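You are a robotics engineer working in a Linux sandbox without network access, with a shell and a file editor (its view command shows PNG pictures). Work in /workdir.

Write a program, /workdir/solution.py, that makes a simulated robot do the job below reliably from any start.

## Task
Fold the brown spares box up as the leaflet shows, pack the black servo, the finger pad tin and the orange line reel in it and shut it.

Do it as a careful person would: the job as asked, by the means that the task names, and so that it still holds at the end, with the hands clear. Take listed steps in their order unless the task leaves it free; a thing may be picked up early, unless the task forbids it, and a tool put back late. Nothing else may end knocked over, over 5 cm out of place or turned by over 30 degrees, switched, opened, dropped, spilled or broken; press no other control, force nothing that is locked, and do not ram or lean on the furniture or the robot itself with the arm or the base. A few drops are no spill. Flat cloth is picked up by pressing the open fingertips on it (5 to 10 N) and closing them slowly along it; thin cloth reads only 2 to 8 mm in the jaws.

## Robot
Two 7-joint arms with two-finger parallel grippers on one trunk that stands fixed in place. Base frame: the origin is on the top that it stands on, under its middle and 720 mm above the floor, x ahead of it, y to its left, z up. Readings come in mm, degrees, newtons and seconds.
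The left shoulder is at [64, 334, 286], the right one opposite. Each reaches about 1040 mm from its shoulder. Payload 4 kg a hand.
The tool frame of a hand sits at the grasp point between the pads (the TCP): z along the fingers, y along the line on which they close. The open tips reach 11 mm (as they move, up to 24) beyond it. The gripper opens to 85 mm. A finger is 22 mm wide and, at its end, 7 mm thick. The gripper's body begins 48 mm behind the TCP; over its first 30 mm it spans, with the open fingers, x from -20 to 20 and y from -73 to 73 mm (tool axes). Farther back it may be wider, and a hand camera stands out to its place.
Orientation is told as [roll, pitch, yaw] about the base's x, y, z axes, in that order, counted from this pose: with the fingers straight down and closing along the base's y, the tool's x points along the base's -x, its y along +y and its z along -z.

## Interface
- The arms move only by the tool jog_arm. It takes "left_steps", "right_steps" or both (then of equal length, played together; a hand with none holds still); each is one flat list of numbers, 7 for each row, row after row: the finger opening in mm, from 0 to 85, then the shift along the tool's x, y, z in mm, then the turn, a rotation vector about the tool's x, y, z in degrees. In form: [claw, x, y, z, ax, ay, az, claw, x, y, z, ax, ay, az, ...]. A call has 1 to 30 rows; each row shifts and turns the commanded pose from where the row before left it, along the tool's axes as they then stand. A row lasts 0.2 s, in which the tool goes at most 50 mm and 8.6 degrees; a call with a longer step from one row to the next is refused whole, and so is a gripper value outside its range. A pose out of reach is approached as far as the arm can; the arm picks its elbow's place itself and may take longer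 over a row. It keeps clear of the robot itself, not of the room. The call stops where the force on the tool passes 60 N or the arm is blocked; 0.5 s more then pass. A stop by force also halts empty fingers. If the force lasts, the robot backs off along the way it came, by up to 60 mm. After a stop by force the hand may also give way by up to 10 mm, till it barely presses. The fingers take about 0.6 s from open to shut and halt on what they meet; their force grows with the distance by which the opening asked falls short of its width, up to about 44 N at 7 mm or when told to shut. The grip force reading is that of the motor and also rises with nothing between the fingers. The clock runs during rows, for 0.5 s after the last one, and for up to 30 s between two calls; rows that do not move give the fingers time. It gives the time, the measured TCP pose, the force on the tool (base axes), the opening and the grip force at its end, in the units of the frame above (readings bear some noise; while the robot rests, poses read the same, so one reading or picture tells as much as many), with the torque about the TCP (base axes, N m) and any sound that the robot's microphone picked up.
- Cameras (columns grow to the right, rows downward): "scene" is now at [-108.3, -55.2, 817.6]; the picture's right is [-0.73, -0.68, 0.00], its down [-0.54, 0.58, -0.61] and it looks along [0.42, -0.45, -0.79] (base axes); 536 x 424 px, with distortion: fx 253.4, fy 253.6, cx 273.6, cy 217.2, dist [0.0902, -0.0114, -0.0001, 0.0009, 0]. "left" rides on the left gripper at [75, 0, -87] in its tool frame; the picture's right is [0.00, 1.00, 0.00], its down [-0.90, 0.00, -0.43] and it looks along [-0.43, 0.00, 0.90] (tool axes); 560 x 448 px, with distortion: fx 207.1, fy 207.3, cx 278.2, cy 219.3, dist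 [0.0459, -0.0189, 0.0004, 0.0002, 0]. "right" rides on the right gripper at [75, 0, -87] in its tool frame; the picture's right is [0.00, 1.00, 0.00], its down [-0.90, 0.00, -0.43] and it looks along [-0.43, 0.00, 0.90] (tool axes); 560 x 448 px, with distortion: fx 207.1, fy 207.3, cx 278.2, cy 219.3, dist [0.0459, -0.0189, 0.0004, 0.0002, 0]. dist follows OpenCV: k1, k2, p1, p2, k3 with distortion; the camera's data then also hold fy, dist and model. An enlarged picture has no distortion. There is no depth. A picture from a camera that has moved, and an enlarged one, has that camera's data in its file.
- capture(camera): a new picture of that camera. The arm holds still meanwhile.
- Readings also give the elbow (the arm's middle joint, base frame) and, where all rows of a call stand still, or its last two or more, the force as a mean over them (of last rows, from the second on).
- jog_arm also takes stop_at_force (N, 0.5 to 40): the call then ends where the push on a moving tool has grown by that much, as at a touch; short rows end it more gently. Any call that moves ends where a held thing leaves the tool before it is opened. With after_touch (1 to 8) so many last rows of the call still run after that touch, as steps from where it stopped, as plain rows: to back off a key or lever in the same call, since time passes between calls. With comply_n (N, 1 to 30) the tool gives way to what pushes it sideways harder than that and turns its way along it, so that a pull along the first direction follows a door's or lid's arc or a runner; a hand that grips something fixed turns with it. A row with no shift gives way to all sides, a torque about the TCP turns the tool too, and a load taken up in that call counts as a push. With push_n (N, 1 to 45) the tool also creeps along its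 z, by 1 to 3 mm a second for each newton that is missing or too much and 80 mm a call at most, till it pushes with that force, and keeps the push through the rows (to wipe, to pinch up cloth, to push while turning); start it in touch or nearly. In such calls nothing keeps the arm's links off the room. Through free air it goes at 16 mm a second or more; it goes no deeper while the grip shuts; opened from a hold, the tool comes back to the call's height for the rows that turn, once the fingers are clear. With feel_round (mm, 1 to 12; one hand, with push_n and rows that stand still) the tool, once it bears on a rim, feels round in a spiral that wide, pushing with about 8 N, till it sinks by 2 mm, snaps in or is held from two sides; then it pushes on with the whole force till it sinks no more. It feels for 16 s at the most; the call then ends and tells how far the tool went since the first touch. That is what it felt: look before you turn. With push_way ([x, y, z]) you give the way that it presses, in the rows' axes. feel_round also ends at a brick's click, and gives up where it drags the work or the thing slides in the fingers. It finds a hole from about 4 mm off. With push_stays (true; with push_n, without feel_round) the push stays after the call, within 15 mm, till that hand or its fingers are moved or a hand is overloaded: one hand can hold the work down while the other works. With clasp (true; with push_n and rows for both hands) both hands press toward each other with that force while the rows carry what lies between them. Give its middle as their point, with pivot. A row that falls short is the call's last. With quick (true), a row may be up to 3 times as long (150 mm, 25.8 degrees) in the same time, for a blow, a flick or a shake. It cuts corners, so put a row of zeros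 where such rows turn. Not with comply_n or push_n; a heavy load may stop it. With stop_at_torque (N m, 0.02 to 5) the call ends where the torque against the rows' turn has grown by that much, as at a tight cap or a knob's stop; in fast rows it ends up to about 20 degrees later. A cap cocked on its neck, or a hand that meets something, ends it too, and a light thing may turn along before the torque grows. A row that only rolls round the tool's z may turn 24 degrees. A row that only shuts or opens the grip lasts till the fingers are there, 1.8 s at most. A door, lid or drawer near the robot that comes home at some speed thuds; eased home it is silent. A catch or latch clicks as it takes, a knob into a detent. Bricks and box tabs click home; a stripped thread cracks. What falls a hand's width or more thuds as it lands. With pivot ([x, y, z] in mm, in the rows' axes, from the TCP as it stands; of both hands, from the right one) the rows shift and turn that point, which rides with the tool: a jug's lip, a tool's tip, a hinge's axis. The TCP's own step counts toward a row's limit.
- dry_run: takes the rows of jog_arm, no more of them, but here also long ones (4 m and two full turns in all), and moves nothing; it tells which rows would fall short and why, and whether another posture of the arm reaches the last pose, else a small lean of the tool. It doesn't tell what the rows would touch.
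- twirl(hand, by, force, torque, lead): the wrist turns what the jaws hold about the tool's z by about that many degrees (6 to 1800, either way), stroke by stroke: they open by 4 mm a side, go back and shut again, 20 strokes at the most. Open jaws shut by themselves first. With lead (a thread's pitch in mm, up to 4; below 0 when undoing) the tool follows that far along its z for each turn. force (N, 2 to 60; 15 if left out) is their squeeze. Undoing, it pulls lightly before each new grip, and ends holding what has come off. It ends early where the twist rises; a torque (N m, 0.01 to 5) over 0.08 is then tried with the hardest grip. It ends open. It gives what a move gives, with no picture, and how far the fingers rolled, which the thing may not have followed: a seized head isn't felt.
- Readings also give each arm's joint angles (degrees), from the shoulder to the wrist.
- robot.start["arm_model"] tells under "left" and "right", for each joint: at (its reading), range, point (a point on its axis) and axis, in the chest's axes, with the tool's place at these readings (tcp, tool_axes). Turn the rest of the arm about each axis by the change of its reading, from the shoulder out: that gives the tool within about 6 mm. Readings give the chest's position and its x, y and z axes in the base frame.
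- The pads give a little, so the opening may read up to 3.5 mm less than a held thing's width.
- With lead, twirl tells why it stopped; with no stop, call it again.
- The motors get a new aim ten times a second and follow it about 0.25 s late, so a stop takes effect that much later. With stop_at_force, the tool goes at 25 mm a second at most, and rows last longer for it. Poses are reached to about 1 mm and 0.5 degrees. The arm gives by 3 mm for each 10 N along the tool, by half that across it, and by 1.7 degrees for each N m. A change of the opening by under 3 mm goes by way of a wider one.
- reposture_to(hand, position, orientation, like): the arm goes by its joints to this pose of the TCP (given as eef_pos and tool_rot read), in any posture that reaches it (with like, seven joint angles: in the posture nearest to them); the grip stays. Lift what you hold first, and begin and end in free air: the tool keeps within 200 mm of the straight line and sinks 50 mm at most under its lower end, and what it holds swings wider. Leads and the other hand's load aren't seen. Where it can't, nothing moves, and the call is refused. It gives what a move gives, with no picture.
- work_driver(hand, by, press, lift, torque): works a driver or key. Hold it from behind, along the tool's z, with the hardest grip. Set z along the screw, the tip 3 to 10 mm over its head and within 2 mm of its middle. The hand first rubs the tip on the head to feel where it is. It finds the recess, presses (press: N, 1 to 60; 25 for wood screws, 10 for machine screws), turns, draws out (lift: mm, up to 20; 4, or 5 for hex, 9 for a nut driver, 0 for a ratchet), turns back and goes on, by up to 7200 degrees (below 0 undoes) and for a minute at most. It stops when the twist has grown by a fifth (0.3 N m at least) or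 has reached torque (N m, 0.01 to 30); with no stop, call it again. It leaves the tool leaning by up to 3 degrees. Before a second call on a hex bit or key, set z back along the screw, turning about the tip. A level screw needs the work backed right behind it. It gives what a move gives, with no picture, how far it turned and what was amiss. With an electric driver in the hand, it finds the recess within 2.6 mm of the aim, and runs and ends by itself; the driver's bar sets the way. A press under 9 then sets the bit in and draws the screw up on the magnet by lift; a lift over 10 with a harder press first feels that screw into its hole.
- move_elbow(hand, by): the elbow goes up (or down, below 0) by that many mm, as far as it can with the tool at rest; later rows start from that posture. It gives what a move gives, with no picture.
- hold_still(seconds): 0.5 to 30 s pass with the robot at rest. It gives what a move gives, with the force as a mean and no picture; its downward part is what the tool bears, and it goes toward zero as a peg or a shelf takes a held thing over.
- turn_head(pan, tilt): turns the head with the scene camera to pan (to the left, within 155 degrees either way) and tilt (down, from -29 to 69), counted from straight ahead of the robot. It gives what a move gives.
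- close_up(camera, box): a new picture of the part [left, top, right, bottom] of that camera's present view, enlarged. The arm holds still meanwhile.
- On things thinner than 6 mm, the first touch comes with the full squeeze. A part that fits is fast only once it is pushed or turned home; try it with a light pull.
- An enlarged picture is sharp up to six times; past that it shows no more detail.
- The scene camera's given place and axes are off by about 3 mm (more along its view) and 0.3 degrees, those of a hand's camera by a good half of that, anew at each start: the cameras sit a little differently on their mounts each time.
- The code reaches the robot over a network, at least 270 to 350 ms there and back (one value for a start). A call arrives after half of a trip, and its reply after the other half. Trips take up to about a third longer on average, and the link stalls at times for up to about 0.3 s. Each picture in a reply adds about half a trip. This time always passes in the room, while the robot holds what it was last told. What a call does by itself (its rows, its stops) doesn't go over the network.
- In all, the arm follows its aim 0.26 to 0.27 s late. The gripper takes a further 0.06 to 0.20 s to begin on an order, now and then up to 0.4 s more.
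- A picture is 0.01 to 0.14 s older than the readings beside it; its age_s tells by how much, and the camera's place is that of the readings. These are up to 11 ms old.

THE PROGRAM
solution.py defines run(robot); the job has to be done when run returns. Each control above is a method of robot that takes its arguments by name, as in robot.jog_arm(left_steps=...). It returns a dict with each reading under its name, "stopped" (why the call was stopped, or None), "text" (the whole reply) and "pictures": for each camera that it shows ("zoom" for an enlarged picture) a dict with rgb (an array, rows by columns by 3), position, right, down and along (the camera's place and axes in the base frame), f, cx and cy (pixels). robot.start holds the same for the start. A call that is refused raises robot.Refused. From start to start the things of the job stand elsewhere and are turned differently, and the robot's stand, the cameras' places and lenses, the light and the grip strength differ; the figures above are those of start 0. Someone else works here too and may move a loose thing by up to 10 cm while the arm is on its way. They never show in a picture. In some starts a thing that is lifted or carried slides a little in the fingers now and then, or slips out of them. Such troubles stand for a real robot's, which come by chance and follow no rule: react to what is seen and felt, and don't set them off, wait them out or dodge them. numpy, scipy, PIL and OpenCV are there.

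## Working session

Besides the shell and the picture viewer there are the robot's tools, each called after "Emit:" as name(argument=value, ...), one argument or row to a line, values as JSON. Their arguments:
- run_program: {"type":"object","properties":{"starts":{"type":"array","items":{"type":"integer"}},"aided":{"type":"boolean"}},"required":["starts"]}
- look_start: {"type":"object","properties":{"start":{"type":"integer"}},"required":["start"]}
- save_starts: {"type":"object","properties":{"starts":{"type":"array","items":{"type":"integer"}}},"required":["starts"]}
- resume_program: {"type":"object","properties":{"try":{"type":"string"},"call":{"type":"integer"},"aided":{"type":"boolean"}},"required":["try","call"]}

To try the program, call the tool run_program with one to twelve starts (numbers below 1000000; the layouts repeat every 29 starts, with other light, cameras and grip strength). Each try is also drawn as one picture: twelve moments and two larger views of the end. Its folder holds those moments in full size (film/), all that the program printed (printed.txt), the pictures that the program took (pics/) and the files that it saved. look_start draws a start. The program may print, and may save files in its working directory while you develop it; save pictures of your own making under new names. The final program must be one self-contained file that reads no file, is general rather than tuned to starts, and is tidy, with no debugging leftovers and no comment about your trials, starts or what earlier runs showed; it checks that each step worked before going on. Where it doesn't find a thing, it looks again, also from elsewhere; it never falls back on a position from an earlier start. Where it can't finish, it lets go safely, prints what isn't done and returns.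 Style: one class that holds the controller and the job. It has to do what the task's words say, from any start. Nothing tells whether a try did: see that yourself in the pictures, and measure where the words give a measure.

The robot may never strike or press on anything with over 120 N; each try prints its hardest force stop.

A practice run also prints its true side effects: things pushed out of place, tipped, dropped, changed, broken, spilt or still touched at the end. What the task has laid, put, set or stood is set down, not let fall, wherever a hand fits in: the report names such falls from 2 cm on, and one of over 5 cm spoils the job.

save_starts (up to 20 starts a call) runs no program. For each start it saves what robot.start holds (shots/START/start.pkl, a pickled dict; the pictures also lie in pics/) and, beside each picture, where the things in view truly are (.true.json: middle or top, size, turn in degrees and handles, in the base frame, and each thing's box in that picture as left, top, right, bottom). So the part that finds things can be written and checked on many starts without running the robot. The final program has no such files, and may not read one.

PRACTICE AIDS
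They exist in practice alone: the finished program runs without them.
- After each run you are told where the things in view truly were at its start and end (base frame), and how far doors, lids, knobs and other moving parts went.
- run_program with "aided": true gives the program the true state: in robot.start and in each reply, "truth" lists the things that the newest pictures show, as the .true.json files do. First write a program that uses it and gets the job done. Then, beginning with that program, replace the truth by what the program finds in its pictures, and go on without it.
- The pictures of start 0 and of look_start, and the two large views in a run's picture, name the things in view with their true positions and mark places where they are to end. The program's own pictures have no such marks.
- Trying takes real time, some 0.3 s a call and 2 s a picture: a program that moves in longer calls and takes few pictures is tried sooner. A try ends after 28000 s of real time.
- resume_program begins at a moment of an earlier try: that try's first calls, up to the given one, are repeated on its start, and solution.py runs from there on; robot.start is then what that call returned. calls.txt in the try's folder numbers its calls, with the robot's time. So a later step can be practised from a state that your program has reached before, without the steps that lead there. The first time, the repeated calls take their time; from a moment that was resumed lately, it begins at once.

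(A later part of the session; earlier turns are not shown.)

Emit:
run_program(
  starts=[149,150,151,152,153,154,155,156,157,158],
)

```text
start 149: the program ran to its end; ended at 773 s after 359 calls; force stops 0; side effects: none; picture: runs/085_start149/film.png
truly, at the start (base frame, mm): brown spares box middle [312.0, -425.0, 2.0], turned 18.0 degrees; black servo middle [511.0, -378.0, 10.0], turned -103.0 degrees; brown spares box inside top [312.0, -424.0, 3.0], turned 18.0 degrees; finger pad tin middle [494.0, -666.0, 10.0], turned 139.0 degrees; orange line reel middle [563.0, -531.0, 10.0], turned 55.0 degrees; leaflet middle [422.0, -25.0, 133.0], turned -34.0 degrees; brown spares box right side middle [422.0, -389.0, 2.0], turned to 0.0 degrees (shut 90.0, open 0.0); brown spares box right back ear middle [384.0, -274.0, 2.0], turned to 0.0 degrees (shut 90.0, open 0.0); brown spares box right front ear middle [461.0, -505.0, 2.0], turned to -0.0 degrees (shut 90.0, open 0.0); brown spares box back wall middle [274.0, -310.0, 2.0], turned to -0.0 degrees (shut 90.0, open 0.0); brown spares box right lid wing middle [337.0, -164.0, 2.0], turned to 0.0 degrees (shut 90.0, open 0.0); brown spares box front wall middle [350.0, -540.0, 2.0], turned to -0.0 degrees (shut 90.0, open 0.0); brown spares box wall top middle [359.0, -567.0, 2.0], turned to -0.0 degrees (shut 90.0, open 0.0); brown spares box inner wall middle [368.0, -593.0, 2.0], turned to 0.0 degrees (shut 90.0, open 0.0); brown spares box lid middle [237.0, -200.0, 2.0], turned to 0.0 degrees (shut 90.0, open 0.0); brown spares box left side middle [202.0, -462.0, 2.0], turned to 0.0 degrees (shut 90.0, open 0.0)
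truly, at the end (base frame, mm): brown spares box middle [387.0, -342.0, 2.0], turned 54.0 degrees; leaflet middle [422.0, -25.0, 133.0], turned -34.0 degrees; brown spares box left side middle [332.0, -416.0, 26.0], turned to 89.5 degrees (shut 90.0, open 0.0); brown spares box wall top middle [462.0, -397.0, 51.0], turned to 86.7 degrees (shut 90.0, open 0.0); brown spares box front wall middle [465.0, -399.0, 26.0], turned to 89.4 degrees (shut 90.0, open 0.0); brown spares box inner wall middle [459.0, -395.0, 27.0], turned to 92.5 degrees (shut 90.0, open 0.0); brown spares box lid middle [381.0, -338.0, 48.0], turned to 94.0 degrees (shut 90.0, open 0.0); brown spares box back wall middle [308.0, -284.0, 26.0], turned to 87.6 degrees (shut 90.0, open 0.0); brown spares box right side middle [441.0, -268.0, 26.0], turned to 89.5 degrees (shut 90.0, open 0.0)
truly, parts that move: brown spares box right side turns from 90 (shut) to 0 (open) degrees: 0 at the start, -0.1 to 160.9 on the way, 89.5 at the end; brown spares box right back ear turns from 90 (shut) to 0 (open) degrees: 0 at the start, -77.5 to 151.9 on the way, 89.5 at the end; brown spares box right front ear turns from 90 (shut) to 0 (open) degrees: -0 at the start, -77.5 to 147.1 on the way, 89.6 at the end; brown spares box back wall turns from 90 (shut) to 0 (open) degrees: -0 at the start, -1.7 to 90.5 on the way, 87.6 at the end; brown spares box right lid wing turns from 90 (shut) to 0 (open) degrees: 0 at the start, 0 to 172 on the way, 99 at the end; brown spares box front wall turns from 90 (shut) to 0 (open) degrees: -0 at the start, -0 to 91 on the way, 89.4 at the end; brown spares box wall top turns from 90 (shut) to 0 (open) degrees: -0 at the start, -0 to 96.5 on the way, 86.7 at the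 end; brown spares box inner wall turns from 90 (shut) to 0 (open) degrees: 0 at the start, 0 to 109.8 on the way, 92.5 at the end
The box is folded, packed and shut.

start 150: the program ran to its end; ended at 852 s after 344 calls; force stops 0; side effects: none; picture: runs/085_start150/film.png
truly, at the start (base frame, mm): brown spares box middle [186.0, 62.0, 2.0], turned -17.0 degrees; black servo middle [193.0, -233.0, 10.0], turned 95.0 degrees; brown spares box inside top [187.0, 64.0, 3.0], turned -17.0 degrees; finger pad tin middle [16.0, -152.0, 10.0], turned 132.0 degrees; orange line reel middle [351.0, -109.0, 10.0], turned -1.0 degrees; leaflet middle [498.0, 222.0, 133.0], turned -95.0 degrees; brown spares box right back ear middle [333.0, 143.0, 2.0], turned to 0.0 degrees (shut 90.0, open 0.0); brown spares box right side middle [297.0, 28.0, 2.0], turned to 0.0 degrees (shut 90.0, open 0.0); brown spares box right lid wing middle [359.0, 260.0, 2.0], turned to 0.0 degrees (shut 90.0, open 0.0); brown spares box right front ear middle [261.0, -89.0, 2.0], turned to -0.0 degrees (shut 90.0, open 0.0)
truly, at the end (base frame, mm): leaflet middle [498.0, 222.0, 133.0], turned -95.0 degrees; brown spares box wall top middle [333.0, -287.0, 51.0], turned to 86.8 degrees (shut 90.0, open 0.0); brown spares box front wall middle [334.0, -290.0, 26.0], turned to 89.4 degrees (shut 90.0, open 0.0); brown spares box inner wall middle [333.0, -283.0, 27.0], turned to 92.4 degrees (shut 90.0, open 0.0); brown spares box lid flap middle [332.0, -278.0, 28.0], turned to 86.4 degrees (shut 90.0, open 0.0); brown spares box right side middle [408.0, -179.0, 26.0], turned to 89.5 degrees (shut 90.0, open 0.0); brown spares box right lid wing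 middle [400.0, -176.0, 30.0], turned to 98.0 degrees (shut 90.0, open 0.0); brown spares box lid middle [316.0, -187.0, 49.0], turned to 93.3 degrees (shut 90.0, open 0.0); brown spares box left lid wing middle [234.0, -205.0, 30.0], turned to 99.5 degrees (shut 90.0, open 0.0); brown spares box left side middle [227.0, -210.0, 26.0], turned to 89.4 degrees (shut 90.0, open 0.0); brown spares box back wall middle [301.0, -98.0, 26.0], turned to 87.5 degrees (shut 90.0, open 0.0)
truly, parts that move: brown spares box right back ear turns from 90 (shut) to 0 (open) degrees: 0 at the start, -78.2 to 159.7 on the way, 89.4 at the end; brown spares box right side turns from 90 (shut) to 0 (open) degrees: 0 at the start, -0.1 to 161.1 on the way, 89.5 at the end; brown spares box right lid wing turns from 90 (shut) to 0 (open) degrees: 0 at the start, 0 to 172 on the way, 98 at the end; brown spares box right front ear turns from 90 (shut) to 0 (open) degrees: -0 at the start, -78.2 to 155.3 on the way, 89.6 at the end; brown spares box front wall turns from 90 (shut) to 0 (open) degrees: -0 at the start, -0.1 to 91 on the way, 89.4 at the end; brown spares box wall top turns from 90 (shut) to 0 (open) degrees: -0 at the start, -0 to 96.1 on the way, 86.8 at the end; brown spares box inner wall turns from 90 (shut) to 0 (open) degrees: 0 at the start, 0 to 110.3 on the way, 92.4 at the end; brown spares box left front ear turns from 90 (shut) to 0 (open) degrees: -0 at the start, -76.3 to 152.3 on the way, 89.6 at the end
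The box is folded, packed and shut.

start 151: the program ran to its end; ended at 768 s after 335 calls; force stops 0; side effects: none; picture: runs/085_start151/film.png
truly, at the start (base frame, mm): brown spares box middle [262.0, -264.0, 2.0], turned 71.0 degrees; black servo middle [549.0, -523.0, 10.0], turned -80.0 degrees; brown spares box inside top [260.0, -263.0, 3.0], turned 71.0 degrees; finger pad tin middle [384.0, -461.0, 10.0], turned -135.0 degrees; orange line reel middle [608.0, -432.0, 10.0], turned -154.0 degrees; brown spares box inner wall middle [429.0, -321.0, 2.0], turned to 0.0 degrees (shut 90.0, open 0.0); brown spares box wall top middle [403.0, -312.0, 2.0], turned to -0.0 degrees (shut 90.0, open 0.0); brown spares box front wall middle [377.0, -303.0, 2.0], turned to -0.0 degrees (shut 90.0, open 0.0); brown spares box right front ear middle [415.0, -193.0, 2.0], turned to -0.0 degrees (shut 90.0, open 0.0); brown spares box left front ear middle [340.0, -413.0, 2.0], turned to -0.0 degrees (shut 90.0, open 0.0); leaflet middle [325.0, 44.0, 133.0], turned -43.0 degrees; brown spares box right side middle [299.0, -154.0, 2.0], turned to 0.0 degrees (shut 90.0, open 0.0); brown spares box left side middle [224.0, -374.0, 2.0], turned to 0.0 degrees (shut 90.0, open 0.0); brown spares box back wall middle [147.0, -225.0, 2.0], turned to -0.0 degrees (shut 90.0, open 0.0)
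truly, at the end (base frame, mm): brown spares box middle [429.0, -315.0, 2.0], turned 67.0 degrees; leaflet middle [325.0, 44.0, 133.0], turned -43.0 degrees; brown spares box left side middle [393.0, -399.0, 26.0], turned to 89.5 degrees (shut 90.0, open 0.0); brown spares box left front ear middle [491.0, -409.0, 26.0], turned to 89.6 degrees (shut 90.0, open 0.0); brown spares box right back ear middle [369.0, -219.0, 26.0], turned to 89.5 degrees (shut 90.0, open 0.0); brown spares box back wall middle [340.0, -276.0, 26.0], turned to 87.6 degrees (shut 90.0, open 0.0); brown spares box wall top middle [515.0, -351.0, 51.0], turned to 87.1 degrees (shut 90.0, open 0.0); brown spares box inner wall middle [512.0, -350.0, 27.0], turned to 92.1 degrees (shut 90.0, open 0.0); brown spares box front wall middle [518.0, -353.0, 26.0], turned to 89.4 degrees (shut 90.0, open 0.0); brown spares box lid flap middle [508.0, -348.0, 25.0], turned to 85.5 degrees (shut 90.0, open 0.0); brown spares box lid middle [423.0, -312.0, 48.0], turned to 94.2 degrees (shut 90.0, open 0.0); brown spares box right lid wing middle [459.0, -235.0, 28.0], turned to 96.0 degrees (shut 90.0, open 0.0); brown spares box right side middle [466.0, -230.0, 26.0], turned to 89.5 degrees (shut 90.0, open 0.0)
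truly, parts that move: brown spares box inner wall turns from 90 (shut) to 0 (open) degrees: 0 at the start, 0 to 108.3 on the way, 92.1 at the end; brown spares box wall top turns from 90 (shut) to 0 (open) degrees: -0 at the start, -0 to 96.4 on the way, 87.1 at the end; brown spares box front wall turns from 90 (shut) to 0 (open) degrees: -0 at the start, -0 to 90.8 on the way, 89.4 at the end; brown spares box right front ear turns from 90 (shut) to 0 (open) degrees: -0 at the start, -72.8 to 150.9 on the way, 89.6 at the end; brown spares box left front ear turns from 90 (shut) to 0 (open) degrees: -0 at the start, -78.6 to 152.8 on the way, 89.6 at the end; brown spares box right side turns from 90 (shut) to 0 (open) degrees: 0 at the start, -0.1 to 159.4 on the way, 89.5 at the end; brown spares box left side turns from 90 (shut) to 0 (open) degrees: 0 at the start, 0 to 161.2 on the way, 89.5 at the end; brown spares box back wall turns from 90 (shut) to 0 (open) degrees: -0 at the start, -0.3 to 90.5 on the way, 87.6 at the end
The box is folded, packed and shut.

start 152: the program ran to its end; ended at 690 s after 306 calls; force stops 0; side effects: none; picture: runs/085_start152/film.png
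truly, at the start (base frame, mm): brown spares box middle [319.0, -390.0, 2.0], turned 40.0 degrees; black servo middle [434.0, -639.0, 10.0], turned 124.0 degrees; brown spares box inside top [318.0, -389.0, 3.0], turned 40.0 degrees; finger pad tin middle [557.0, -625.0, 10.0], turned 148.0 degrees; orange line reel middle [558.0, -497.0, 10.0], turned 91.0 degrees; leaflet middle [448.0, -14.0, 133.0], turned -51.0 degrees; brown spares box right front ear middle [487.0, -410.0, 2.0], turned to -0.0 degrees (shut 90.0, open 0.0); brown spares box right side middle [408.0, -316.0, 2.0], turned to 0.0 degrees (shut 90.0, open 0.0); brown spares box front wall middle [397.0, -483.0, 2.0], turned to -0.0 degrees (shut 90.0, open 0.0); brown spares box wall top middle [415.0, -505.0, 2.0], turned to -0.0 degrees (shut 90.0, open 0.0); brown spares box inner wall middle [432.0, -526.0, 2.0], turned to 0.0 degrees (shut 90.0, open 0.0); brown spares box right back ear middle [331.0, -223.0, 2.0], turned to 0.0 degrees (shut 90.0, open 0.0); brown spares box back wall middle [242.0, -297.0, 2.0], turned to -0.0 degrees (shut 90.0, open 0.0); brown spares box left front ear middle [309.0, -559.0, 2.0], turned to -0.0 degrees (shut 90.0, open 0.0); brown spares box left side middle [230.0, -465.0, 2.0], turned to 0.0 degrees (shut 90.0, open 0.0); brown spares box right lid wing middle [247.0, -137.0, 2.0], turned to 0.0 degrees (shut 90.0, open 0.0)
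truly, at the end (base frame, mm): brown spares box middle [415.0, -336.0, 2.0], turned 66.0 degrees; brown spares box left side middle [378.0, -420.0, 26.0], turned to 89.5 degrees (shut 90.0, open 0.0); leaflet middle [448.0, -14.0, 133.0], turned -51.0 degrees; brown spares box left front ear middle [475.0, -431.0, 26.0], turned to 89.6 degrees (shut 90.0, open 0.0); brown spares box wall top middle [501.0, -374.0, 51.0], turned to 85.9 degrees (shut 90.0, open 0.0); brown spares box right back ear middle [357.0, -239.0, 26.0], turned to 89.4 degrees (shut 90.0, open 0.0); brown spares box front wall middle [504.0, -376.0, 26.0], turned to 89.4 degrees (shut 90.0, open 0.0); brown spares box inner wall middle [497.0, -373.0, 27.0], turned to 93.3 degrees (shut 90.0, open 0.0); brown spares box lid flap middle [493.0, -371.0, 25.0], turned to 85.5 degrees (shut 90.0, open 0.0); brown spares box lid middle [409.0, -333.0, 48.0], turned to 94.2 degrees (shut 90.0, open 0.0); brown spares box back wall middle [326.0, -296.0, 26.0], turned to 87.6 degrees (shut 90.0, open 0.0); brown spares box right side middle [453.0, -252.0, 26.0], turned to 89.7 degrees (shut 90.0, open 0.0)
truly, parts that move: brown spares box right front ear turns from 90 (shut) to 0 (open) degrees: -0 at the start, -77.4 to 156 on the way, 89.6 at the end; brown spares box right side turns from 90 (shut) to 0 (open) degrees: 0 at the start, 0 to 160.9 on the way, 89.7 at the end; brown spares box front wall turns from 90 (shut) to 0 (open) degrees: -0 at the start, -0 to 90.8 on the way, 89.4 at the end; brown spares box wall top turns from 90 (shut) to 0 (open) degrees: -0 at the start, -0 to 96.5 on the way, 85.9 at the end; brown spares box inner wall turns from 90 (shut) to 0 (open) degrees: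 0 at the start, 0 to 108.5 on the way, 93.3 at the end; brown spares box right back ear turns from 90 (shut) to 0 (open) degrees: 0 at the start, -77.4 to 152.4 on the way, 89.4 at the end; brown spares box back wall turns from 90 (shut) to 0 (open) degrees: -0 at the start, -1.1 to 90.5 on the way, 87.6 at the end; brown spares box left front ear turns from 90 (shut) to 0 (open) degrees: -0 at the start, -78 to 161.6 on the way, 89.6 at the end
The box is folded, packed and shut.

start 153: the program ran to its end; ended at 770 s after 331 calls; force stops 0; side effects: none; picture: runs/085_start153/film.png
truly, at the start (base frame, mm): brown spares box middle [261.0, 147.0, 2.0], turned 4.0 degrees; black servo middle [186.0, -198.0, 10.0], turned -17.0 degrees; brown spares box inside top [261.0, 149.0, 3.0], turned 4.0 degrees; finger pad tin middle [185.0, -110.0, 10.0], turned -99.0 degrees; orange line reel middle [323.0, -158.0, 10.0], turned -28.0 degrees; leaflet middle [517.0, 153.0, 133.0], turned -87.0 degrees; brown spares box right side middle [377.0, 156.0, 2.0], turned to 0.0 degrees (shut 90.0, open 0.0); brown spares box right back ear middle [368.0, 276.0, 2.0], turned to 0.0 degrees (shut 90.0, open 0.0); brown spares box right front ear middle [386.0, 34.0, 2.0], turned to -0.0 degrees (shut 90.0, open 0.0); brown spares box right lid wing middle [349.0, 395.0, 2.0], turned to 0.0 degrees (shut 90.0, open 0.0); brown spares box back wall middle [252.0, 268.0, 2.0], turned to -0.0 degrees (shut 90.0, open 0.0); brown spares box front wall middle [270.0, 26.0, 2.0], turned to -0.0 degrees (shut 90.0, open 0.0); brown spares box wall top middle [272.0, -1.0, 2.0], turned to -0.0 degrees (shut 90.0, open 0.0); brown spares box inner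 wall middle [275.0, -29.0, 2.0], turned to 0.0 degrees (shut 90.0, open 0.0); brown spares box lid middle [244.0, 384.0, 2.0], turned to 0.0 degrees (shut 90.0, open 0.0); brown spares box left side middle [146.0, 139.0, 2.0], turned to 0.0 degrees (shut 90.0, open 0.0)
truly, at the end (base frame, mm): brown spares box wall top middle [458.0, -299.0, 51.0], turned to 88.3 degrees (shut 90.0, open 0.0); brown spares box left side middle [328.0, -285.0, 26.0], turned to 89.5 degrees (shut 90.0, open 0.0); brown spares box left lid wing middle [331.0, -277.0, 28.0], turned to 98.5 degrees (shut 90.0, open 0.0); brown spares box front wall middle [460.0, -302.0, 26.0], turned to 89.4 degrees (shut 90.0, open 0.0); brown spares box inner wall middle [456.0, -296.0, 27.0], turned to 90.9 degrees (shut 90.0, open 0.0); brown spares box lid flap middle [453.0, -293.0, 25.0], turned to 86.1 degrees (shut 90.0, open 0.0); leaflet middle [517.0, 153.0, 133.0], turned -87.0 degrees; brown spares box lid middle [395.0, -222.0, 48.0], turned to 93.8 degrees (shut 90.0, open 0.0); brown spares box right side middle [471.0, -169.0, 26.0], turned to 89.5 degrees (shut 90.0, open 0.0); brown spares box back wall middle [338.0, -151.0, 26.0], turned to 88.1 degrees (shut 90.0, open 0.0)
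truly, parts that move: brown spares box right side turns from 90 (shut) to 0 (open) degrees: 0 at the start, 0 to 161.2 on the way, 89.5 at the end; brown spares box right back ear turns from 90 (shut) to 0 (open) degrees: 0 at the start, -78.5 to 144.7 on the way, 89.5 at the end; brown spares box right front ear turns from 90 (shut) to 0 (open) degrees: -0 at the start, -78.6 to 158.7 on the way, 89.6 at the end; brown spares box right lid wing turns from 90 (shut) to 0 (open) degrees: 0 at the start, 0 to 172 on the way, 98.5 at the end; brown spares box back wall turns from 90 (shut) to 0 (open) degrees: -0 at the start, -0.2 to 90.5 on the way, 88.1 at the end; brown spares box front wall turns from 90 (shut) to 0 (open) degrees: -0 at the start, -0.1 to 90.9 on the way, 89.4 at the end; brown spares box wall top turns from 90 (shut) to 0 (open) degrees: -0 at the start, -0 to 96.6 on the way, 88.3 at the end; brown spares box inner wall turns from 90 (shut) to 0 (open) degrees: 0 at the start, 0 to 108.8 on the way, 90.9 at the end
The box is folded, packed and shut.

start 154: the program ran to its end; ended at 895 s after 374 calls; force stops 0; side effects: none; picture: runs/085_start154/film.png
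truly, at the start (base frame, mm): brown spares box middle [156.0, 147.0, 2.0], turned 4.0 degrees; black servo middle [157.0, -128.0, 10.0], turned 74.0 degrees; brown spares box inside top [156.0, 148.0, 3.0], turned 4.0 degrees; finger pad tin middle [223.0, -304.0, 10.0], turned 34.0 degrees; orange line reel middle [295.0, -130.0, 10.0], turned -84.0 degrees; leaflet middle [506.0, 189.0, 133.0], turned -93.0 degrees; brown spares box right front ear middle [280.0, 32.0, 2.0], turned to -0.0 degrees (shut 90.0, open 0.0); brown spares box right side middle [272.0, 154.0, 2.0], turned to 0.0 degrees (shut 90.0, open 0.0); brown spares box right back ear middle [264.0, 274.0, 2.0], turned to 0.0 degrees (shut 90.0, open 0.0); brown spares box front wall middle [164.0, 26.0, 2.0], turned to -0.0 degrees (shut 90.0, open 0.0); brown spares box wall top middle [166.0, -2.0, 2.0], turned to -0.0 degrees (shut 90.0, open 0.0); brown spares box inner wall middle [167.0, -30.0, 2.0], turned to 0.0 degrees (shut 90.0, open 0.0); brown spares box back wall middle [149.0, 268.0, 2.0], turned to -0.0 degrees (shut 90.0, open 0.0); brown spares box right lid wing middle [247.0, 393.0, 2.0], turned to 0.0 degrees (shut 90.0, open 0.0)
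truly, at the end (base frame, mm): leaflet middle [506.0, 189.0, 133.0], turned -93.0 degrees; brown spares box wall top middle [450.0, -295.0, 51.0], turned to 88.4 degrees (shut 90.0, open 0.0); brown spares box front wall middle [453.0, -297.0, 26.0], turned to 89.4 degrees (shut 90.0, open 0.0); brown spares box left side middle [320.0, -281.0, 26.0], turned to 89.4 degrees (shut 90.0, open 0.0); brown spares box inner wall middle [448.0, -292.0, 27.0], turned to 90.8 degrees (shut 90.0, open 0.0); brown spares box lid flap middle [445.0, -288.0, 27.0], turned to 86.1 degrees (shut 90.0, open 0.0); brown spares box left lid wing middle [323.0, -274.0, 29.0], turned to 97.8 degrees (shut 90.0, open 0.0); brown spares box lid middle [386.0, -217.0, 49.0], turned to 93.7 degrees (shut 90.0, open 0.0); brown spares box left back ear middle [281.0, -192.0, 26.0], turned to 89.5 degrees (shut 90.0, open 0.0); brown spares box right lid wing middle [453.0, -165.0, 29.0], turned to 98.0 degrees (shut 90.0, open 0.0); brown spares box right side middle [461.0, -164.0, 26.0], turned to 89.4 degrees (shut 90.0, open 0.0); brown spares box back wall middle [328.0, -148.0, 26.0], turned to 87.5 degrees (shut 90.0, open 0.0)
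truly, parts that move: brown spares box right front ear turns from 90 (shut) to 0 (open) degrees: -0 at the start, -78.9 to 147.8 on the way, 89.6 at the end; brown spares box right side turns from 90 (shut) to 0 (open) degrees: 0 at the start, 0 to 161.6 on the way, 89.4 at the end; brown spares box right back ear turns from 90 (shut) to 0 (open) degrees: 0 at the start, -78.8 to 154.3 on the way, 89.5 at the end; brown spares box front wall turns from 90 (shut) to 0 (open) degrees: -0 at the start, -0.1 to 90.8 on the way, 89.4 at the end; brown spares box wall top turns from 90 (shut) to 0 (open) degrees: -0 at the start, -0 to 97 on the way, 88.4 at the end; brown spares box inner wall turns from 90 (shut) to 0 (open) degrees: 0 at the start, 0 to 108.9 on the way, 90.8 at the end; brown spares box back wall turns from 90 (shut) to 0 (open) degrees: -0 at the start, -0.4 to 90.5 on the way, 87.5 at the end; brown spares box right lid wing turns from 90 (shut) to 0 (open) degrees: 0 at the start, 0 to 172 on the way, 98 at the end
The box is folded, packed and shut.

start 155: the program ran to its end; ended at 686 s after 315 calls; force stops 0; side effects: none; picture: runs/085_start155/film.png
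truly, at the start (base frame, mm): brown spares box middle [298.0, -388.0, 2.0], turned 56.0 degrees; black servo middle [426.0, -625.0, 10.0], turned -110.0 degrees; brown spares box inside top [297.0, -387.0, 3.0], turned 56.0 degrees; finger pad tin middle [485.0, -560.0, 10.0], turned 134.0 degrees; orange line reel middle [632.0, -613.0, 10.0], turned 91.0 degrees; leaflet middle [479.0, -60.0, 133.0], turned -50.0 degrees; brown spares box left front ear middle [336.0, -552.0, 2.0], turned to -0.0 degrees (shut 90.0, open 0.0); brown spares box right back ear middle [262.0, -224.0, 2.0], turned to 0.0 degrees (shut 90.0, open 0.0); brown spares box left side middle [234.0, -484.0, 2.0], turned to 0.0 degrees (shut 90.0, open 0.0); brown spares box right side middle [362.0, -291.0, 2.0], turned to 0.0 degrees (shut 90.0, open 0.0); brown spares box right lid wing middle [156.0, -166.0, 2.0], turned to 0.0 degrees (shut 90.0, open 0.0); brown spares box left back ear middle [133.0, -417.0, 2.0], turned to 0.0 degrees (shut 90.0, open 0.0); brown spares box wall top middle [422.0, -470.0, 2.0], turned to -0.0 degrees (shut 90.0, open 0.0); brown spares box front wall middle [399.0, -455.0, 2.0], turned to -0.0 degrees (shut 90.0, open 0.0); brown spares box inner wall middle [445.0, -485.0, 2.0], turned to 0.0 degrees (shut 90.0, open 0.0)
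truly, at the end (base frame, mm): brown spares box middle [388.0, -351.0, 2.0], turned 58.0 degrees; leaflet middle [479.0, -60.0, 133.0], turned -50.0 degrees; brown spares box left side middle [340.0, -429.0, 26.0], turned to 89.6 degrees (shut 90.0, open 0.0); brown spares box back wall middle [305.0, -300.0, 26.0], turned to 87.6 degrees (shut 90.0, open 0.0); brown spares box wall top middle [467.0, -400.0, 51.0], turned to 89.3 degrees (shut 90.0, open 0.0); brown spares box inner wall middle [464.0, -398.0, 27.0], turned to 89.8 degrees (shut 90.0, open 0.0); brown spares box lid middle [382.0, -347.0, 47.0], turned to 94.5 degrees (shut 90.0, open 0.0); brown spares box right side middle [436.0, -273.0, 26.0], turned to 89.8 degrees (shut 90.0, open 0.0)
truly, parts that move: brown spares box left front ear turns from 90 (shut) to 0 (open) degrees: -0 at the start, -77.4 to 149.1 on the way, 89.6 at the end; brown spares box right back ear turns from 90 (shut) to 0 (open) degrees: 0 at the start, -77.1 to 155.3 on the way, 89.4 at the end; brown spares box left side turns from 90 (shut) to 0 (open) degrees: 0 at the start, -0.1 to 160.9 on the way, 89.6 at the end; brown spares box right side turns from 90 (shut) to 0 (open) degrees: 0 at the start, -0.1 to 160.9 on the way, 89.8 at the end; brown spares box right lid wing turns from 90 (shut) to 0 (open) degrees: 0 at the start, 0 to 172 on the way, 98.5 at the end; brown spares box left back ear turns from 90 (shut) to 0 (open) degrees: 0 at the start, -77.4 to 155.4 on the way, 89.5 at the end; brown spares box wall top turns from 90 (shut) to 0 (open) degrees: -0 at the start, -0 to 96.9 on the way, 89.3 at the end; brown spares box front wall turns from 90 (shut) to 0 (open) degrees: -0 at the start, -0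 to 91.3 on the way, 89.4 at the end
The box is folded, packed and shut.

start 156: the program ran to its end; ended at 790 s after 343 calls; force stops 0; side effects: none; picture: runs/085_start156/film.png
truly, at the start (base frame, mm): brown spares box middle [191.0, -216.0, 2.0], turned 29.0 degrees; black servo middle [322.0, -484.0, 10.0], turned -30.0 degrees; brown spares box inside top [190.0, -215.0, 3.0], turned 29.0 degrees; finger pad tin middle [361.0, -575.0, 10.0], turned -83.0 degrees; orange line reel middle [578.0, -392.0, 10.0], turned 74.0 degrees; leaflet middle [397.0, 43.0, 133.0], turned -41.0 degrees; brown spares box right side middle [292.0, -159.0, 2.0], turned to 0.0 degrees (shut 90.0, open 0.0); brown spares box right front ear middle [352.0, -266.0, 2.0], turned to -0.0 degrees (shut 90.0, open 0.0); brown spares box right back ear middle [233.0, -54.0, 2.0], turned to 0.0 degrees (shut 90.0, open 0.0)
truly, at the end (base frame, mm): brown spares box middle [458.0, -308.0, 2.0], turned 68.0 degrees; leaflet middle [397.0, 43.0, 133.0], turned -41.0 degrees; brown spares box left side middle [423.0, -393.0, 26.0], turned to 89.5 degrees (shut 90.0, open 0.0); brown spares box left front ear middle [521.0, -401.0, 26.0], turned to 89.6 degrees (shut 90.0, open 0.0); brown spares box back wall middle [368.0, -271.0, 26.0], turned to 87.6 degrees (shut 90.0, open 0.0); brown spares box wall top middle [544.0, -343.0, 51.0], turned to 85.4 degrees (shut 90.0, open 0.0); brown spares box inner wall middle [541.0, -342.0, 27.0], turned to 93.7 degrees (shut 90.0, open 0.0); brown spares box lid flap middle [537.0, -340.0, 25.0], turned to 85.6 degrees (shut 90.0, open 0.0); brown spares box front wall middle [548.0, -345.0, 26.0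], turned to 89.4 degrees (shut 90.0, open 0.0); brown spares box lid middle [452.0, -305.0, 48.0], turned to 94.1 degrees (shut 90.0, open 0.0); brown spares box right lid wing middle [486.0, -228.0, 29.0], turned to 98.7 degrees (shut 90.0, open 0.0); brown spares box right side middle [493.0, -223.0, 26.0], turned to 89.6 degrees (shut 90.0, open 0.0)
truly, parts that move: brown spares box right side turns from 90 (shut) to 0 (open) degrees: 0 at the start, 0 to 160.9 on the way, 89.6 at the end; brown spares box right front ear turns from 90 (shut) to 0 (open) degrees: -0 at the start, -77.6 to 155.2 on the way, 89.6 at the end; brown spares box right back ear turns from 90 (shut) to 0 (open) degrees: 0 at the start, -77.5 to 152.3 on the way, 89.4 at the end; brown spares box inner wall turns from 90 (shut) to 0 (open) degrees: 0 at the start, 0 to 109.4 on the way, 93.7 at the end; brown spares box wall top turns from 90 (shut) to 0 (open) degrees: -0 at the start, -0 to 96.4 on the way, 85.4 at the end; brown spares box left front ear turns from 90 (shut) to 0 (open) degrees: -0 at the start, -78.3 to 151.6 on the way, 89.6 at the end; brown spares box front wall turns from 90 (shut) to 0 (open) degrees: -0 at the start, -0.1 to 90.8 on the way, 89.4 at the end; brown spares box left side turns from 90 (shut) to 0 (open) degrees: 0 at the start, 0 to 161.2 on the way, 89.5 at the end
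The box is folded, packed and shut.

start 157: the program ran to its end; ended at 693 s after 304 calls; force stops 0; side effects: none; picture: runs/085_start157/film.png
truly, at the start (base frame, mm): brown spares box middle [212.0, -213.0, 2.0], turned 75.0 degrees; black servo middle [286.0, -540.0, 10.0], turned 23.0 degrees; brown spares box inside top [210.0, -212.0, 3.0], turned 75.0 degrees; finger pad tin middle [467.0, -590.0, 10.0], turned 155.0 degrees; orange line reel middle [436.0, -430.0, 10.0], turned 165.0 degrees; leaflet middle [433.0, 35.0, 133.0], turned -43.0 degrees; brown spares box inner wall middle [382.0, -259.0, 2.0], turned to 0.0 degrees (shut 90.0, open 0.0); brown spares box wall top middle [356.0, -252.0, 2.0], turned to -0.0 degrees (shut 90.0, open 0.0); brown spares box front wall middle [329.0, -244.0, 2.0], turned to -0.0 degrees (shut 90.0, open 0.0); brown spares box left front ear middle [299.0, -357.0, 2.0], turned to -0.0 degrees (shut 90.0, open 0.0); brown spares box right front ear middle [360.0, -133.0, 2.0], turned to -0.0 degrees (shut 90.0, open 0.0); brown spares box left side middle [181.0, -325.0, 2.0], turned to 0.0 degrees (shut 90.0, open 0.0); brown spares box right side middle [242.0, -100.0, 2.0], turned to 0.0 degrees (shut 90.0, open 0.0)
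truly, at the end (base frame, mm): brown spares box middle [497.0, -290.0, 2.0], turned 81.0 degrees; leaflet middle [433.0, 35.0, 133.0], turned -43.0 degrees; brown spares box left back ear middle [395.0, -339.0, 26.0], turned to 89.5 degrees (shut 90.0, open 0.0); brown spares box left side middle [483.0, -381.0, 26.0], turned to 89.5 degrees (shut 90.0, open 0.0); brown spares box left lid wing middle [480.0, -373.0, 29.0], turned to 98.0 degrees (shut 90.0, open 0.0); brown spares box back wall middle [401.0, -275.0, 26.0], turned to 87.6 degrees (shut 90.0, open 0.0); brown spares box lid middle [490.0, -289.0, 48.0], turned to 94.2 degrees (shut 90.0, open 0.0); brown spares box right back ear middle [415.0, -212.0, 26.0], turned to 89.5 degrees (shut 90.0, open 0.0); brown spares box wall top middle [589.0, -305.0, 51.0], turned to 86.6 degrees (shut 90.0, open 0.0); brown spares box inner wall middle [586.0, -304.0, 27.0], turned to 92.5 degrees (shut 90.0, open 0.0); brown spares box front wall middle [593.0, -305.0, 26.0], turned to 89.4 degrees (shut 90.0, open 0.0); brown spares box right lid wing middle [506.0, -206.0, 29.0], turned to 98.0 degrees (shut 90.0, open 0.0); brown spares box right side middle [511.0, -200.0, 26.0], turned to 89.5 degrees (shut 90.0, open 0.0)
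truly, parts that move: brown spares box inner wall turns from 90 (shut) to 0 (open) degrees: 0 at the start, 0 to 108.7 on the way, 92.5 at the end; brown spares box wall top turns from 90 (shut) to 0 (open) degrees: -0 at the start, -0 to 96.9 on the way, 86.6 at the end; brown spares box front wall turns from 90 (shut) to 0 (open) degrees: -0 at the start, -0.1 to 90.9 on the way, 89.4 at the end; brown spares box left front ear turns from 90 (shut) to 0 (open) degrees: -0 at the start, -66.8 to 153.6 on the way, 89.6 at the end; brown spares box right front ear turns from 90 (shut) to 0 (open) degrees: -0 at the start, -77.5 to 151.4 on the way, 89.6 at the end; brown spares box left side turns from 90 (shut) to 0 (open) degrees: 0 at the start, 0 to 159.2 on the way, 89.5 at the end; brown spares box right side turns from 90 (shut) to 0 (open) degrees: 0 at the start, 0 to 160.9 on the way, 89.5 at the end; brown spares box right back ear turns from 90 (shut) to 0 (open) degrees: 0 at the start, -77.5 to 150.4 on the way, 89.5 at the end
The box is folded, packed and shut.

start 158: the program ran to its end; ended at 886 s after 375 calls; force stops 0; side effects: none; picture: runs/085_start158/film.png
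truly, at the start (base frame, mm): brown spares box middle [192.0, 140.0, 2.0], turned -19.0 degrees; black servo middle [44.0, -211.0, 10.0], turned -23.0 degrees; brown spares box inside top [193.0, 142.0, 3.0], turned -19.0 degrees; finger pad tin middle [143.0, -237.0, 10.0], turned 167.0 degrees; orange line reel middle [378.0, -135.0, 10.0], turned -105.0 degrees; leaflet middle [509.0, 190.0, 133.0], turned -90.0 degrees; brown spares box right back ear middle [341.0, 217.0, 2.0], turned to 0.0 degrees (shut 90.0, open 0.0); brown spares box right side middle [302.0, 103.0, 2.0], turned to 0.0 degrees (shut 90.0, open 0.0); brown spares box right lid wing middle [371.0, 334.0, 2.0], turned to 0.0 degrees (shut 90.0, open 0.0); brown spares box back wall middle [232.0, 255.0, 2.0], turned to -0.0 degrees (shut 90.0, open 0.0); brown spares box right front ear middle [263.0, -13.0, 2.0], turned to -0.0 degrees (shut 90.0, open 0.0); brown spares box lid middle [269.0, 365.0, 2.0], turned to 0.0 degrees (shut 90.0, open 0.0); brown spares box front wall middle [153.0, 26.0, 2.0], turned to -0.0 degrees (shut 90.0, open 0.0); brown spares box wall top middle [144.0, -1.0, 2.0], turned to -0.0 degrees (shut 90.0, open 0.0); brown spares box left back ear middle [122.0, 292.0, 2.0], turned to 0.0 degrees (shut 90.0, open 0.0); brown spares box inner wall middle [135.0, -27.0, 2.0], turned to 0.0 degrees (shut 90.0, open 0.0)
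truly, at the end (base frame, mm): leaflet middle [509.0, 190.0, 133.0], turned -90.0 degrees; brown spares box wall top middle [334.0, -285.0, 51.0], turned to 86.3 degrees (shut 90.0, open 0.0); brown spares box front wall middle [335.0, -288.0, 26.0], turned to 89.4 degrees (shut 90.0, open 0.0); brown spares box inner wall middle [334.0, -281.0, 27.0], turned to 92.8 degrees (shut 90.0, open 0.0); brown spares box lid flap middle [333.0, -276.0, 29.0], turned to 86.7 degrees (shut 90.0, open 0.0); brown spares box right side middle [408.0, -177.0, 26.0], turned to 89.6 degrees (shut 90.0, open 0.0); brown spares box right lid wing middle [400.0, -174.0, 31.0], turned to 98.1 degrees (shut 90.0, open 0.0); brown spares box lid middle [317.0, -186.0, 50.0], turned to 93.0 degrees (shut 90.0, open 0.0); brown spares box left lid wing middle [234.0, -203.0, 31.0], turned to 97.9 degrees (shut 90.0, open 0.0); brown spares box left side middle [228.0, -208.0, 26.0], turned to 89.3 degrees (shut 90.0, open 0.0); brown spares box back wall middle [301.0, -96.0, 26.0], turned to 87.5 degrees (shut 90.0, open 0.0)
truly, parts that move: brown spares box right back ear turns from 90 (shut) to 0 (open) degrees: 0 at the start, -78.5 to 152.1 on the way, 89.4 at the end; brown spares box right side turns from 90 (shut) to 0 (open) degrees: 0 at the start, -0.1 to 161.2 on the way, 89.6 at the end; brown spares box right lid wing turns from 90 (shut) to 0 (open) degrees: 0 at the start, 0 to 172 on the way, 98.1 at the end; brown spares box back wall turns from 90 (shut) to 0 (open) degrees: -0 at the start, -0.2 to 90.5 on the way, 87.5 at the end; brown spares box right front ear turns from 90 (shut) to 0 (open) degrees: -0 at the start, -78.5 to 153.1 on the way, 89.6 at the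 end; brown spares box lid turns from 90 (shut) to 0 (open) degrees: 0 at the start, -0.3 to 93 on the way, 93 at the end; brown spares box front wall turns from 90 (shut) to 0 (open) degrees: -0 at the start, -0.1 to 90.8 on the way, 89.4 at the end; brown spares box wall top turns from 90 (shut) to 0 (open) degrees: -0 at the start, -0 to 96.4 on the way, 86.3 at the end
The box is folded, packed and shut.
```

```bash
cd /workdir; cmp solution.py old/final_085.py && echo same; python /tmp/ends.py 085; ls -la /tmp/m.png /tmp/m2.png; for d in runs/085_*; do echo $d $(grep -c reposture $d/calls.txt) $(cat $d/printed.txt | tr '\n' ' '); done
```

```text
same
-rw-r--r-- 1 agent agent 1322660 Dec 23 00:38 /tmp/m.png
-rw-r--r-- 1 agent agent 1509003 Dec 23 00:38 /tmp/m2.png
runs/085_start149 0 The box is folded, packed and shut.
runs/085_start150 1 The box is folded, packed and shut.
runs/085_start151 0 The box is folded, packed and shut.
runs/085_start152 0 The box is folded, packed and shut.
runs/085_start153 0 The box is folded, packed and shut.
runs/085_start154 0 The box is folded, packed and shut.
runs/085_start155 0 The box is folded, packed and shut.
runs/085_start156 0 The box is folded, packed and shut.
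runs/085_start157 0 The box is folded, packed and shut.
runs/085_start158 0 The box is folded, packed and shut.
```

View /tmp/m.png

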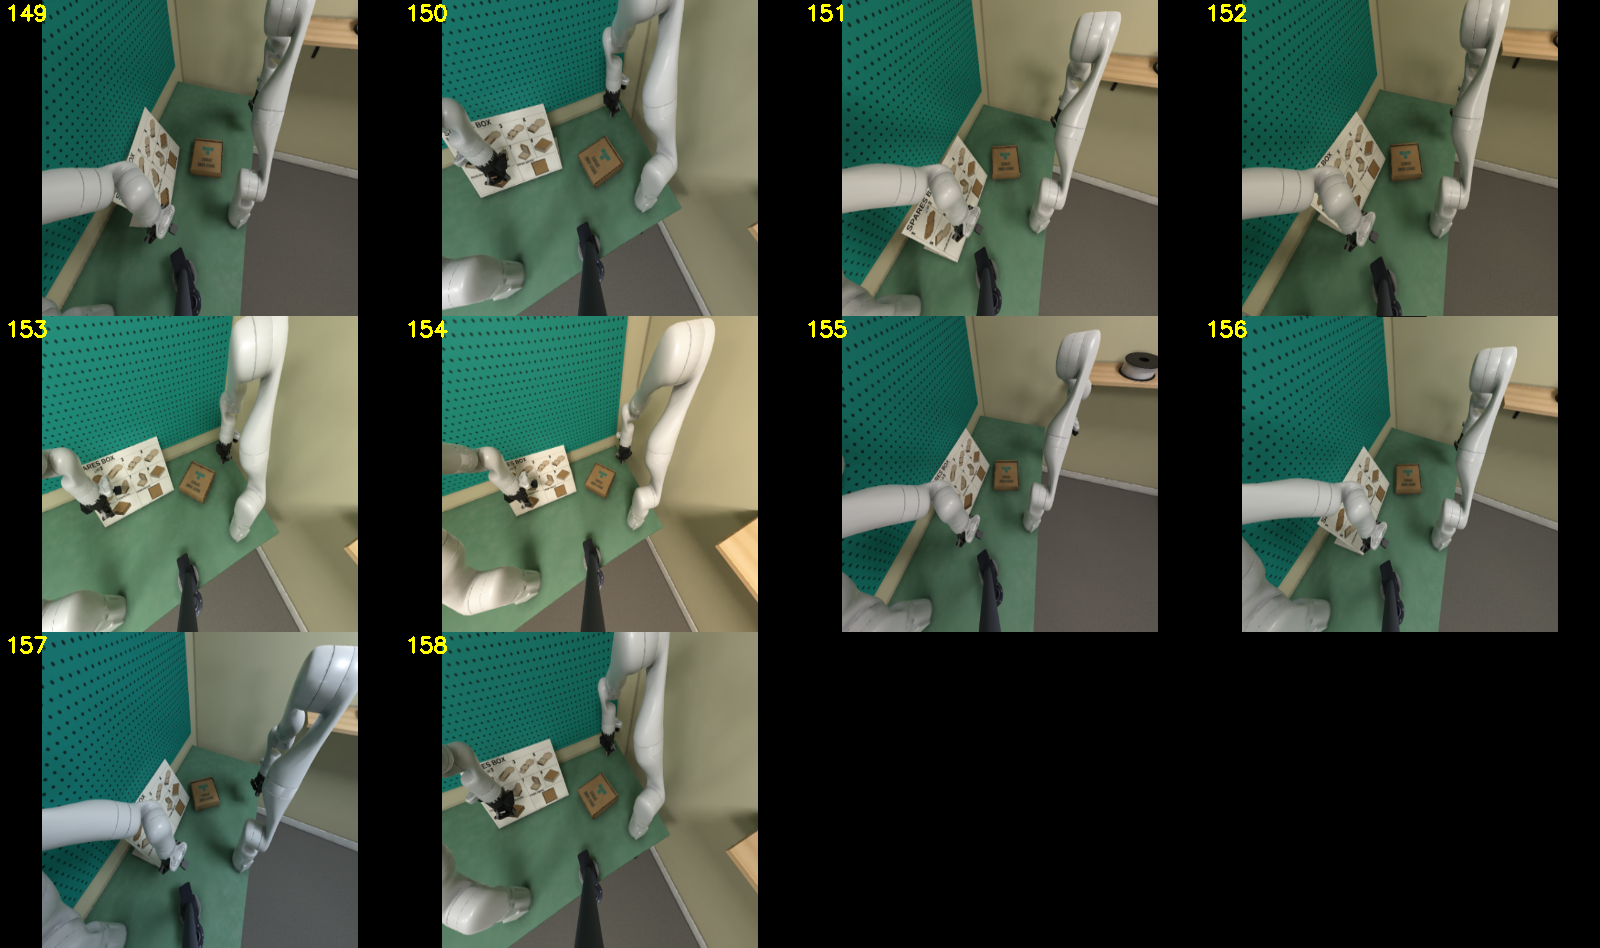

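View /tmp/m2.png

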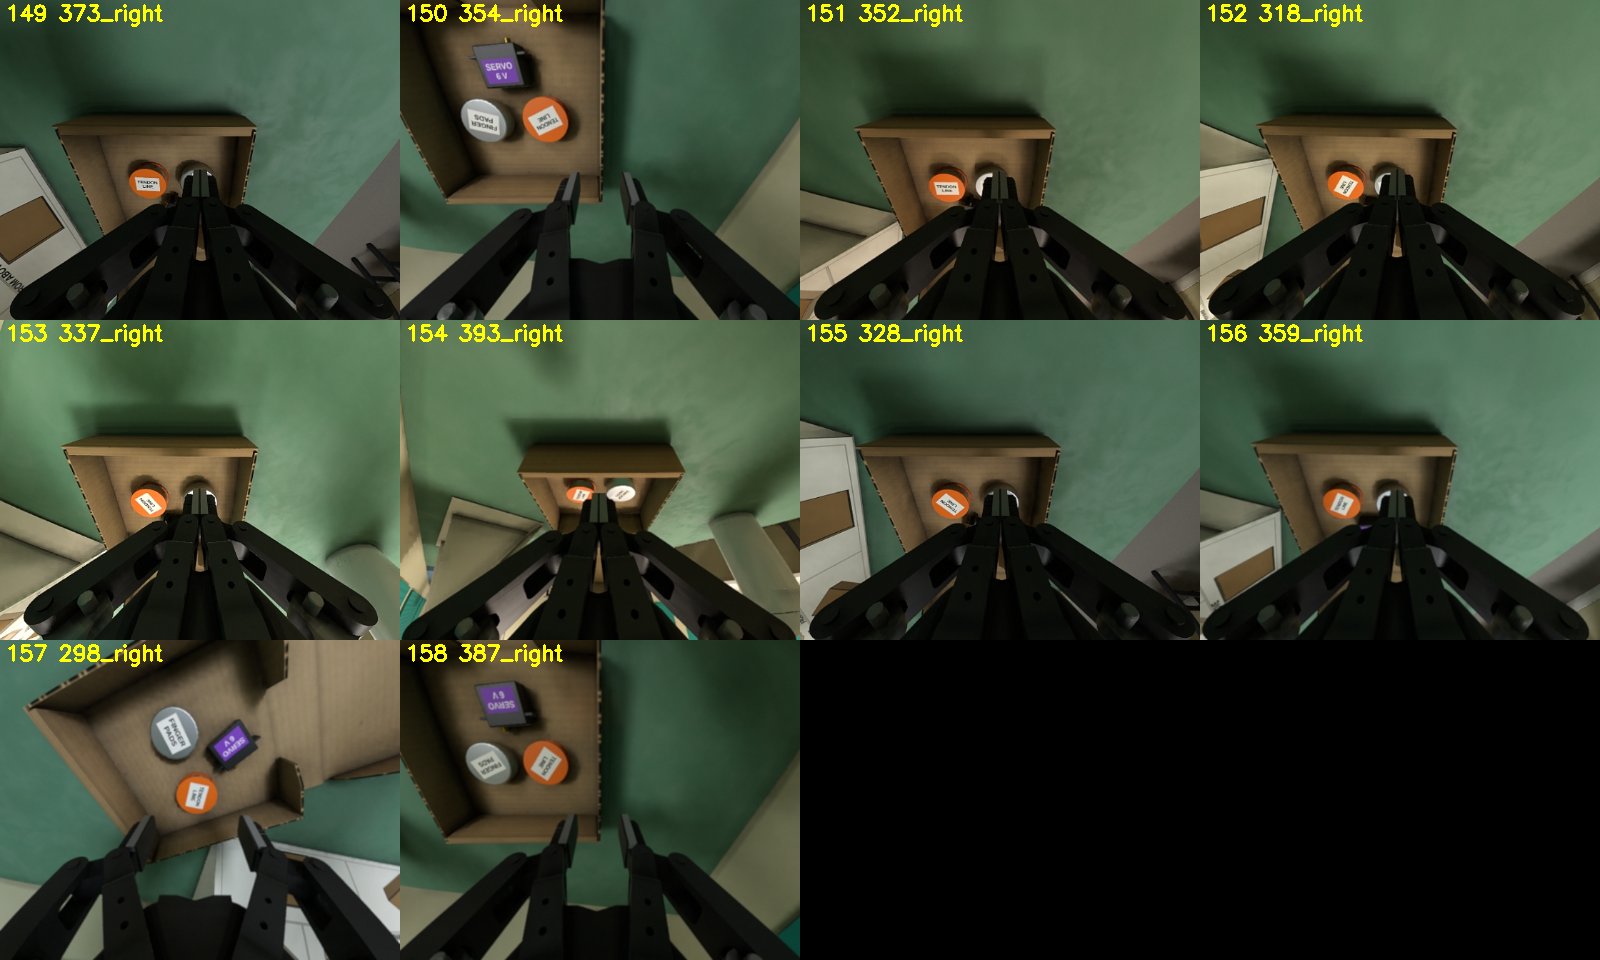

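```bash
cd /workdir; cat /tmp/ends.py; grep -n -B3 -A3 reposture runs/085_start150/calls.txt | cut -c1-260; head -5 runs/085_start149/calls.txt | cut -c1-260; for d in runs/085_*; do echo $d; grep -i -c "slip\|left the\|thud\|leaves" $d/calls.txt; done; ls runs/085_start149; ls runs/085_start149/pics | grep png | tail -30
```

```text
import sys,cv2,glob,numpy as np
run=sys.argv[1]; ims=[]
for d in sorted(glob.glob(f'/workdir/runs/{run}_start*')):
    im=cv2.imread(d+'/film.png')[600:]
    im=cv2.resize(im,(768,240),interpolation=cv2.INTER_AREA)
    f=sorted(glob.glob(d+'/film/*.png'))[-1]; a=cv2.resize(cv2.imread(f),(400,316))
    p=sorted(glob.glob(d+'/pics/*_left.png')+glob.glob(d+'/pics/*_right.png'),key=lambda s:int(s.split('/')[-1].split('_')[0]))
    cv2.putText(a,d[-3:],(5,20),0,.7,(0,255,255),2); ims.append(a)
while len(ims)%4: ims.append(0*ims[0])
cv2.imwrite('/tmp/m.png',np.vstack([np.hstack(ims[i:i+4]) for i in range(0,len(ims),4)]))
ims=[]
for d in sorted(glob.glob(f'/workdir/runs/{run}_start*')):
    p=sorted(glob.glob(d+'/pics/*_left.png')+glob.glob(d+'/pics/*_right.png'),key=lambda s:int(s.split('/')[-1].split('_')[0]))
    best=None
    for f in p[::-1][:14]:
        im=cv2.imread(f).astype(int); b,g,r=im[...,0],im[...,1],im[...,2]
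        n=((r>170)&(r>1.7*g)&(r>2.5*b)).sum()
        if n>250: best=f; break
    a=cv2.resize(cv2.imread(best or p[-1]),(400,320)); cv2.putText(a,d[-3:]+' '+(best or p[-1]).split('/')[-1][:-4],(5,20),0,.7,(0,255,255),2); ims.append(a)
while len(ims)%4: ims.append(0*ims[0])
cv2.imwrite('/tmp/m2.png',np.vstack([np.hstack(ims[i:i+4]) for i in range(0,len(ims),4)]))
32-32 91.9 s capture
33-33 95.6 s jog_arm
34-34 96.6 s jog_arm
35:35 104.7 s reposture_to
36-36 106.8 s jog_arm
37-37 110.1 s jog_arm
38-38 113.5 s jog_arm
1 3.4 s jog_arm
2 6.1 s jog_arm
3 7.4 s move_elbow
4 7.8 s capture
5 24.2 s jog_arm
runs/085_start149
0
runs/085_start150
0
runs/085_start151
0
runs/085_start152
0
runs/085_start153
0
runs/085_start154
0
runs/085_start155
0
runs/085_start156
0
runs/085_start157
0
runs/085_start158
0
calls.txt
film
film.png
pics
printed.txt
solution.py
264_right.png
276_left.png
277_right.png
281_left.png
282_right.png
292_left.png
293_right.png
297_right.png
303_right.png
306_left.png
307_right.png
315_left.png
316_right.png
319_right.png
330_right.png
333_right.png
344_right.png
348_right.png
360_right.png
363_left.png
364_right.png
371_left.png
373_right.png
379_left.png
380_right.png
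397_left.png
398_right.png
402_scene.png
403_left.png
404_right.png
```

```bash
cd /workdir; cat > /tmp/e3.py <<'E'
import cv2,glob,numpy as np
ims=[]
for d in sorted(glob.glob('/workdir/runs/085_start*')):
    p=sorted(glob.glob(d+'/pics/*_left.png')+glob.glob(d+'/pics/*_right.png'),key=lambda s:int(s.split('/')[-1].split('_')[0]))
    best=None
    for f in p[::-1][:30]:
        h=cv2.cvtColor(cv2.imread(f),cv2.COLOR_BGR2HSV).astype(int)
        pur=((h[...,0]>122)&(h[...,0]<145)&(h[...,1]>110)&(h[...,2]>60)).sum()
        if pur>300: best=f; break
    f=best or p[-1]
    a=cv2.resize(cv2.imread(f),(320,256)); cv2.putText(a,d[-3:]+' '+f.split('/')[-1][:-4],(5,20),0,.6,(0,255,255),2); ims.append(a)
cv2.imwrite('/tmp/m3.png',np.vstack([np.hstack(ims[i:i+5]) for i in range(0,10,5)]))
E
python /tmp/e3.py; grep -n "reposture_to" solution.py
```

```text
1127:            self.call("reposture_to", hand=hand, position=p.tolist(), orientation=list(self.reply[hand + "_tool_rot"]), like=like)
```

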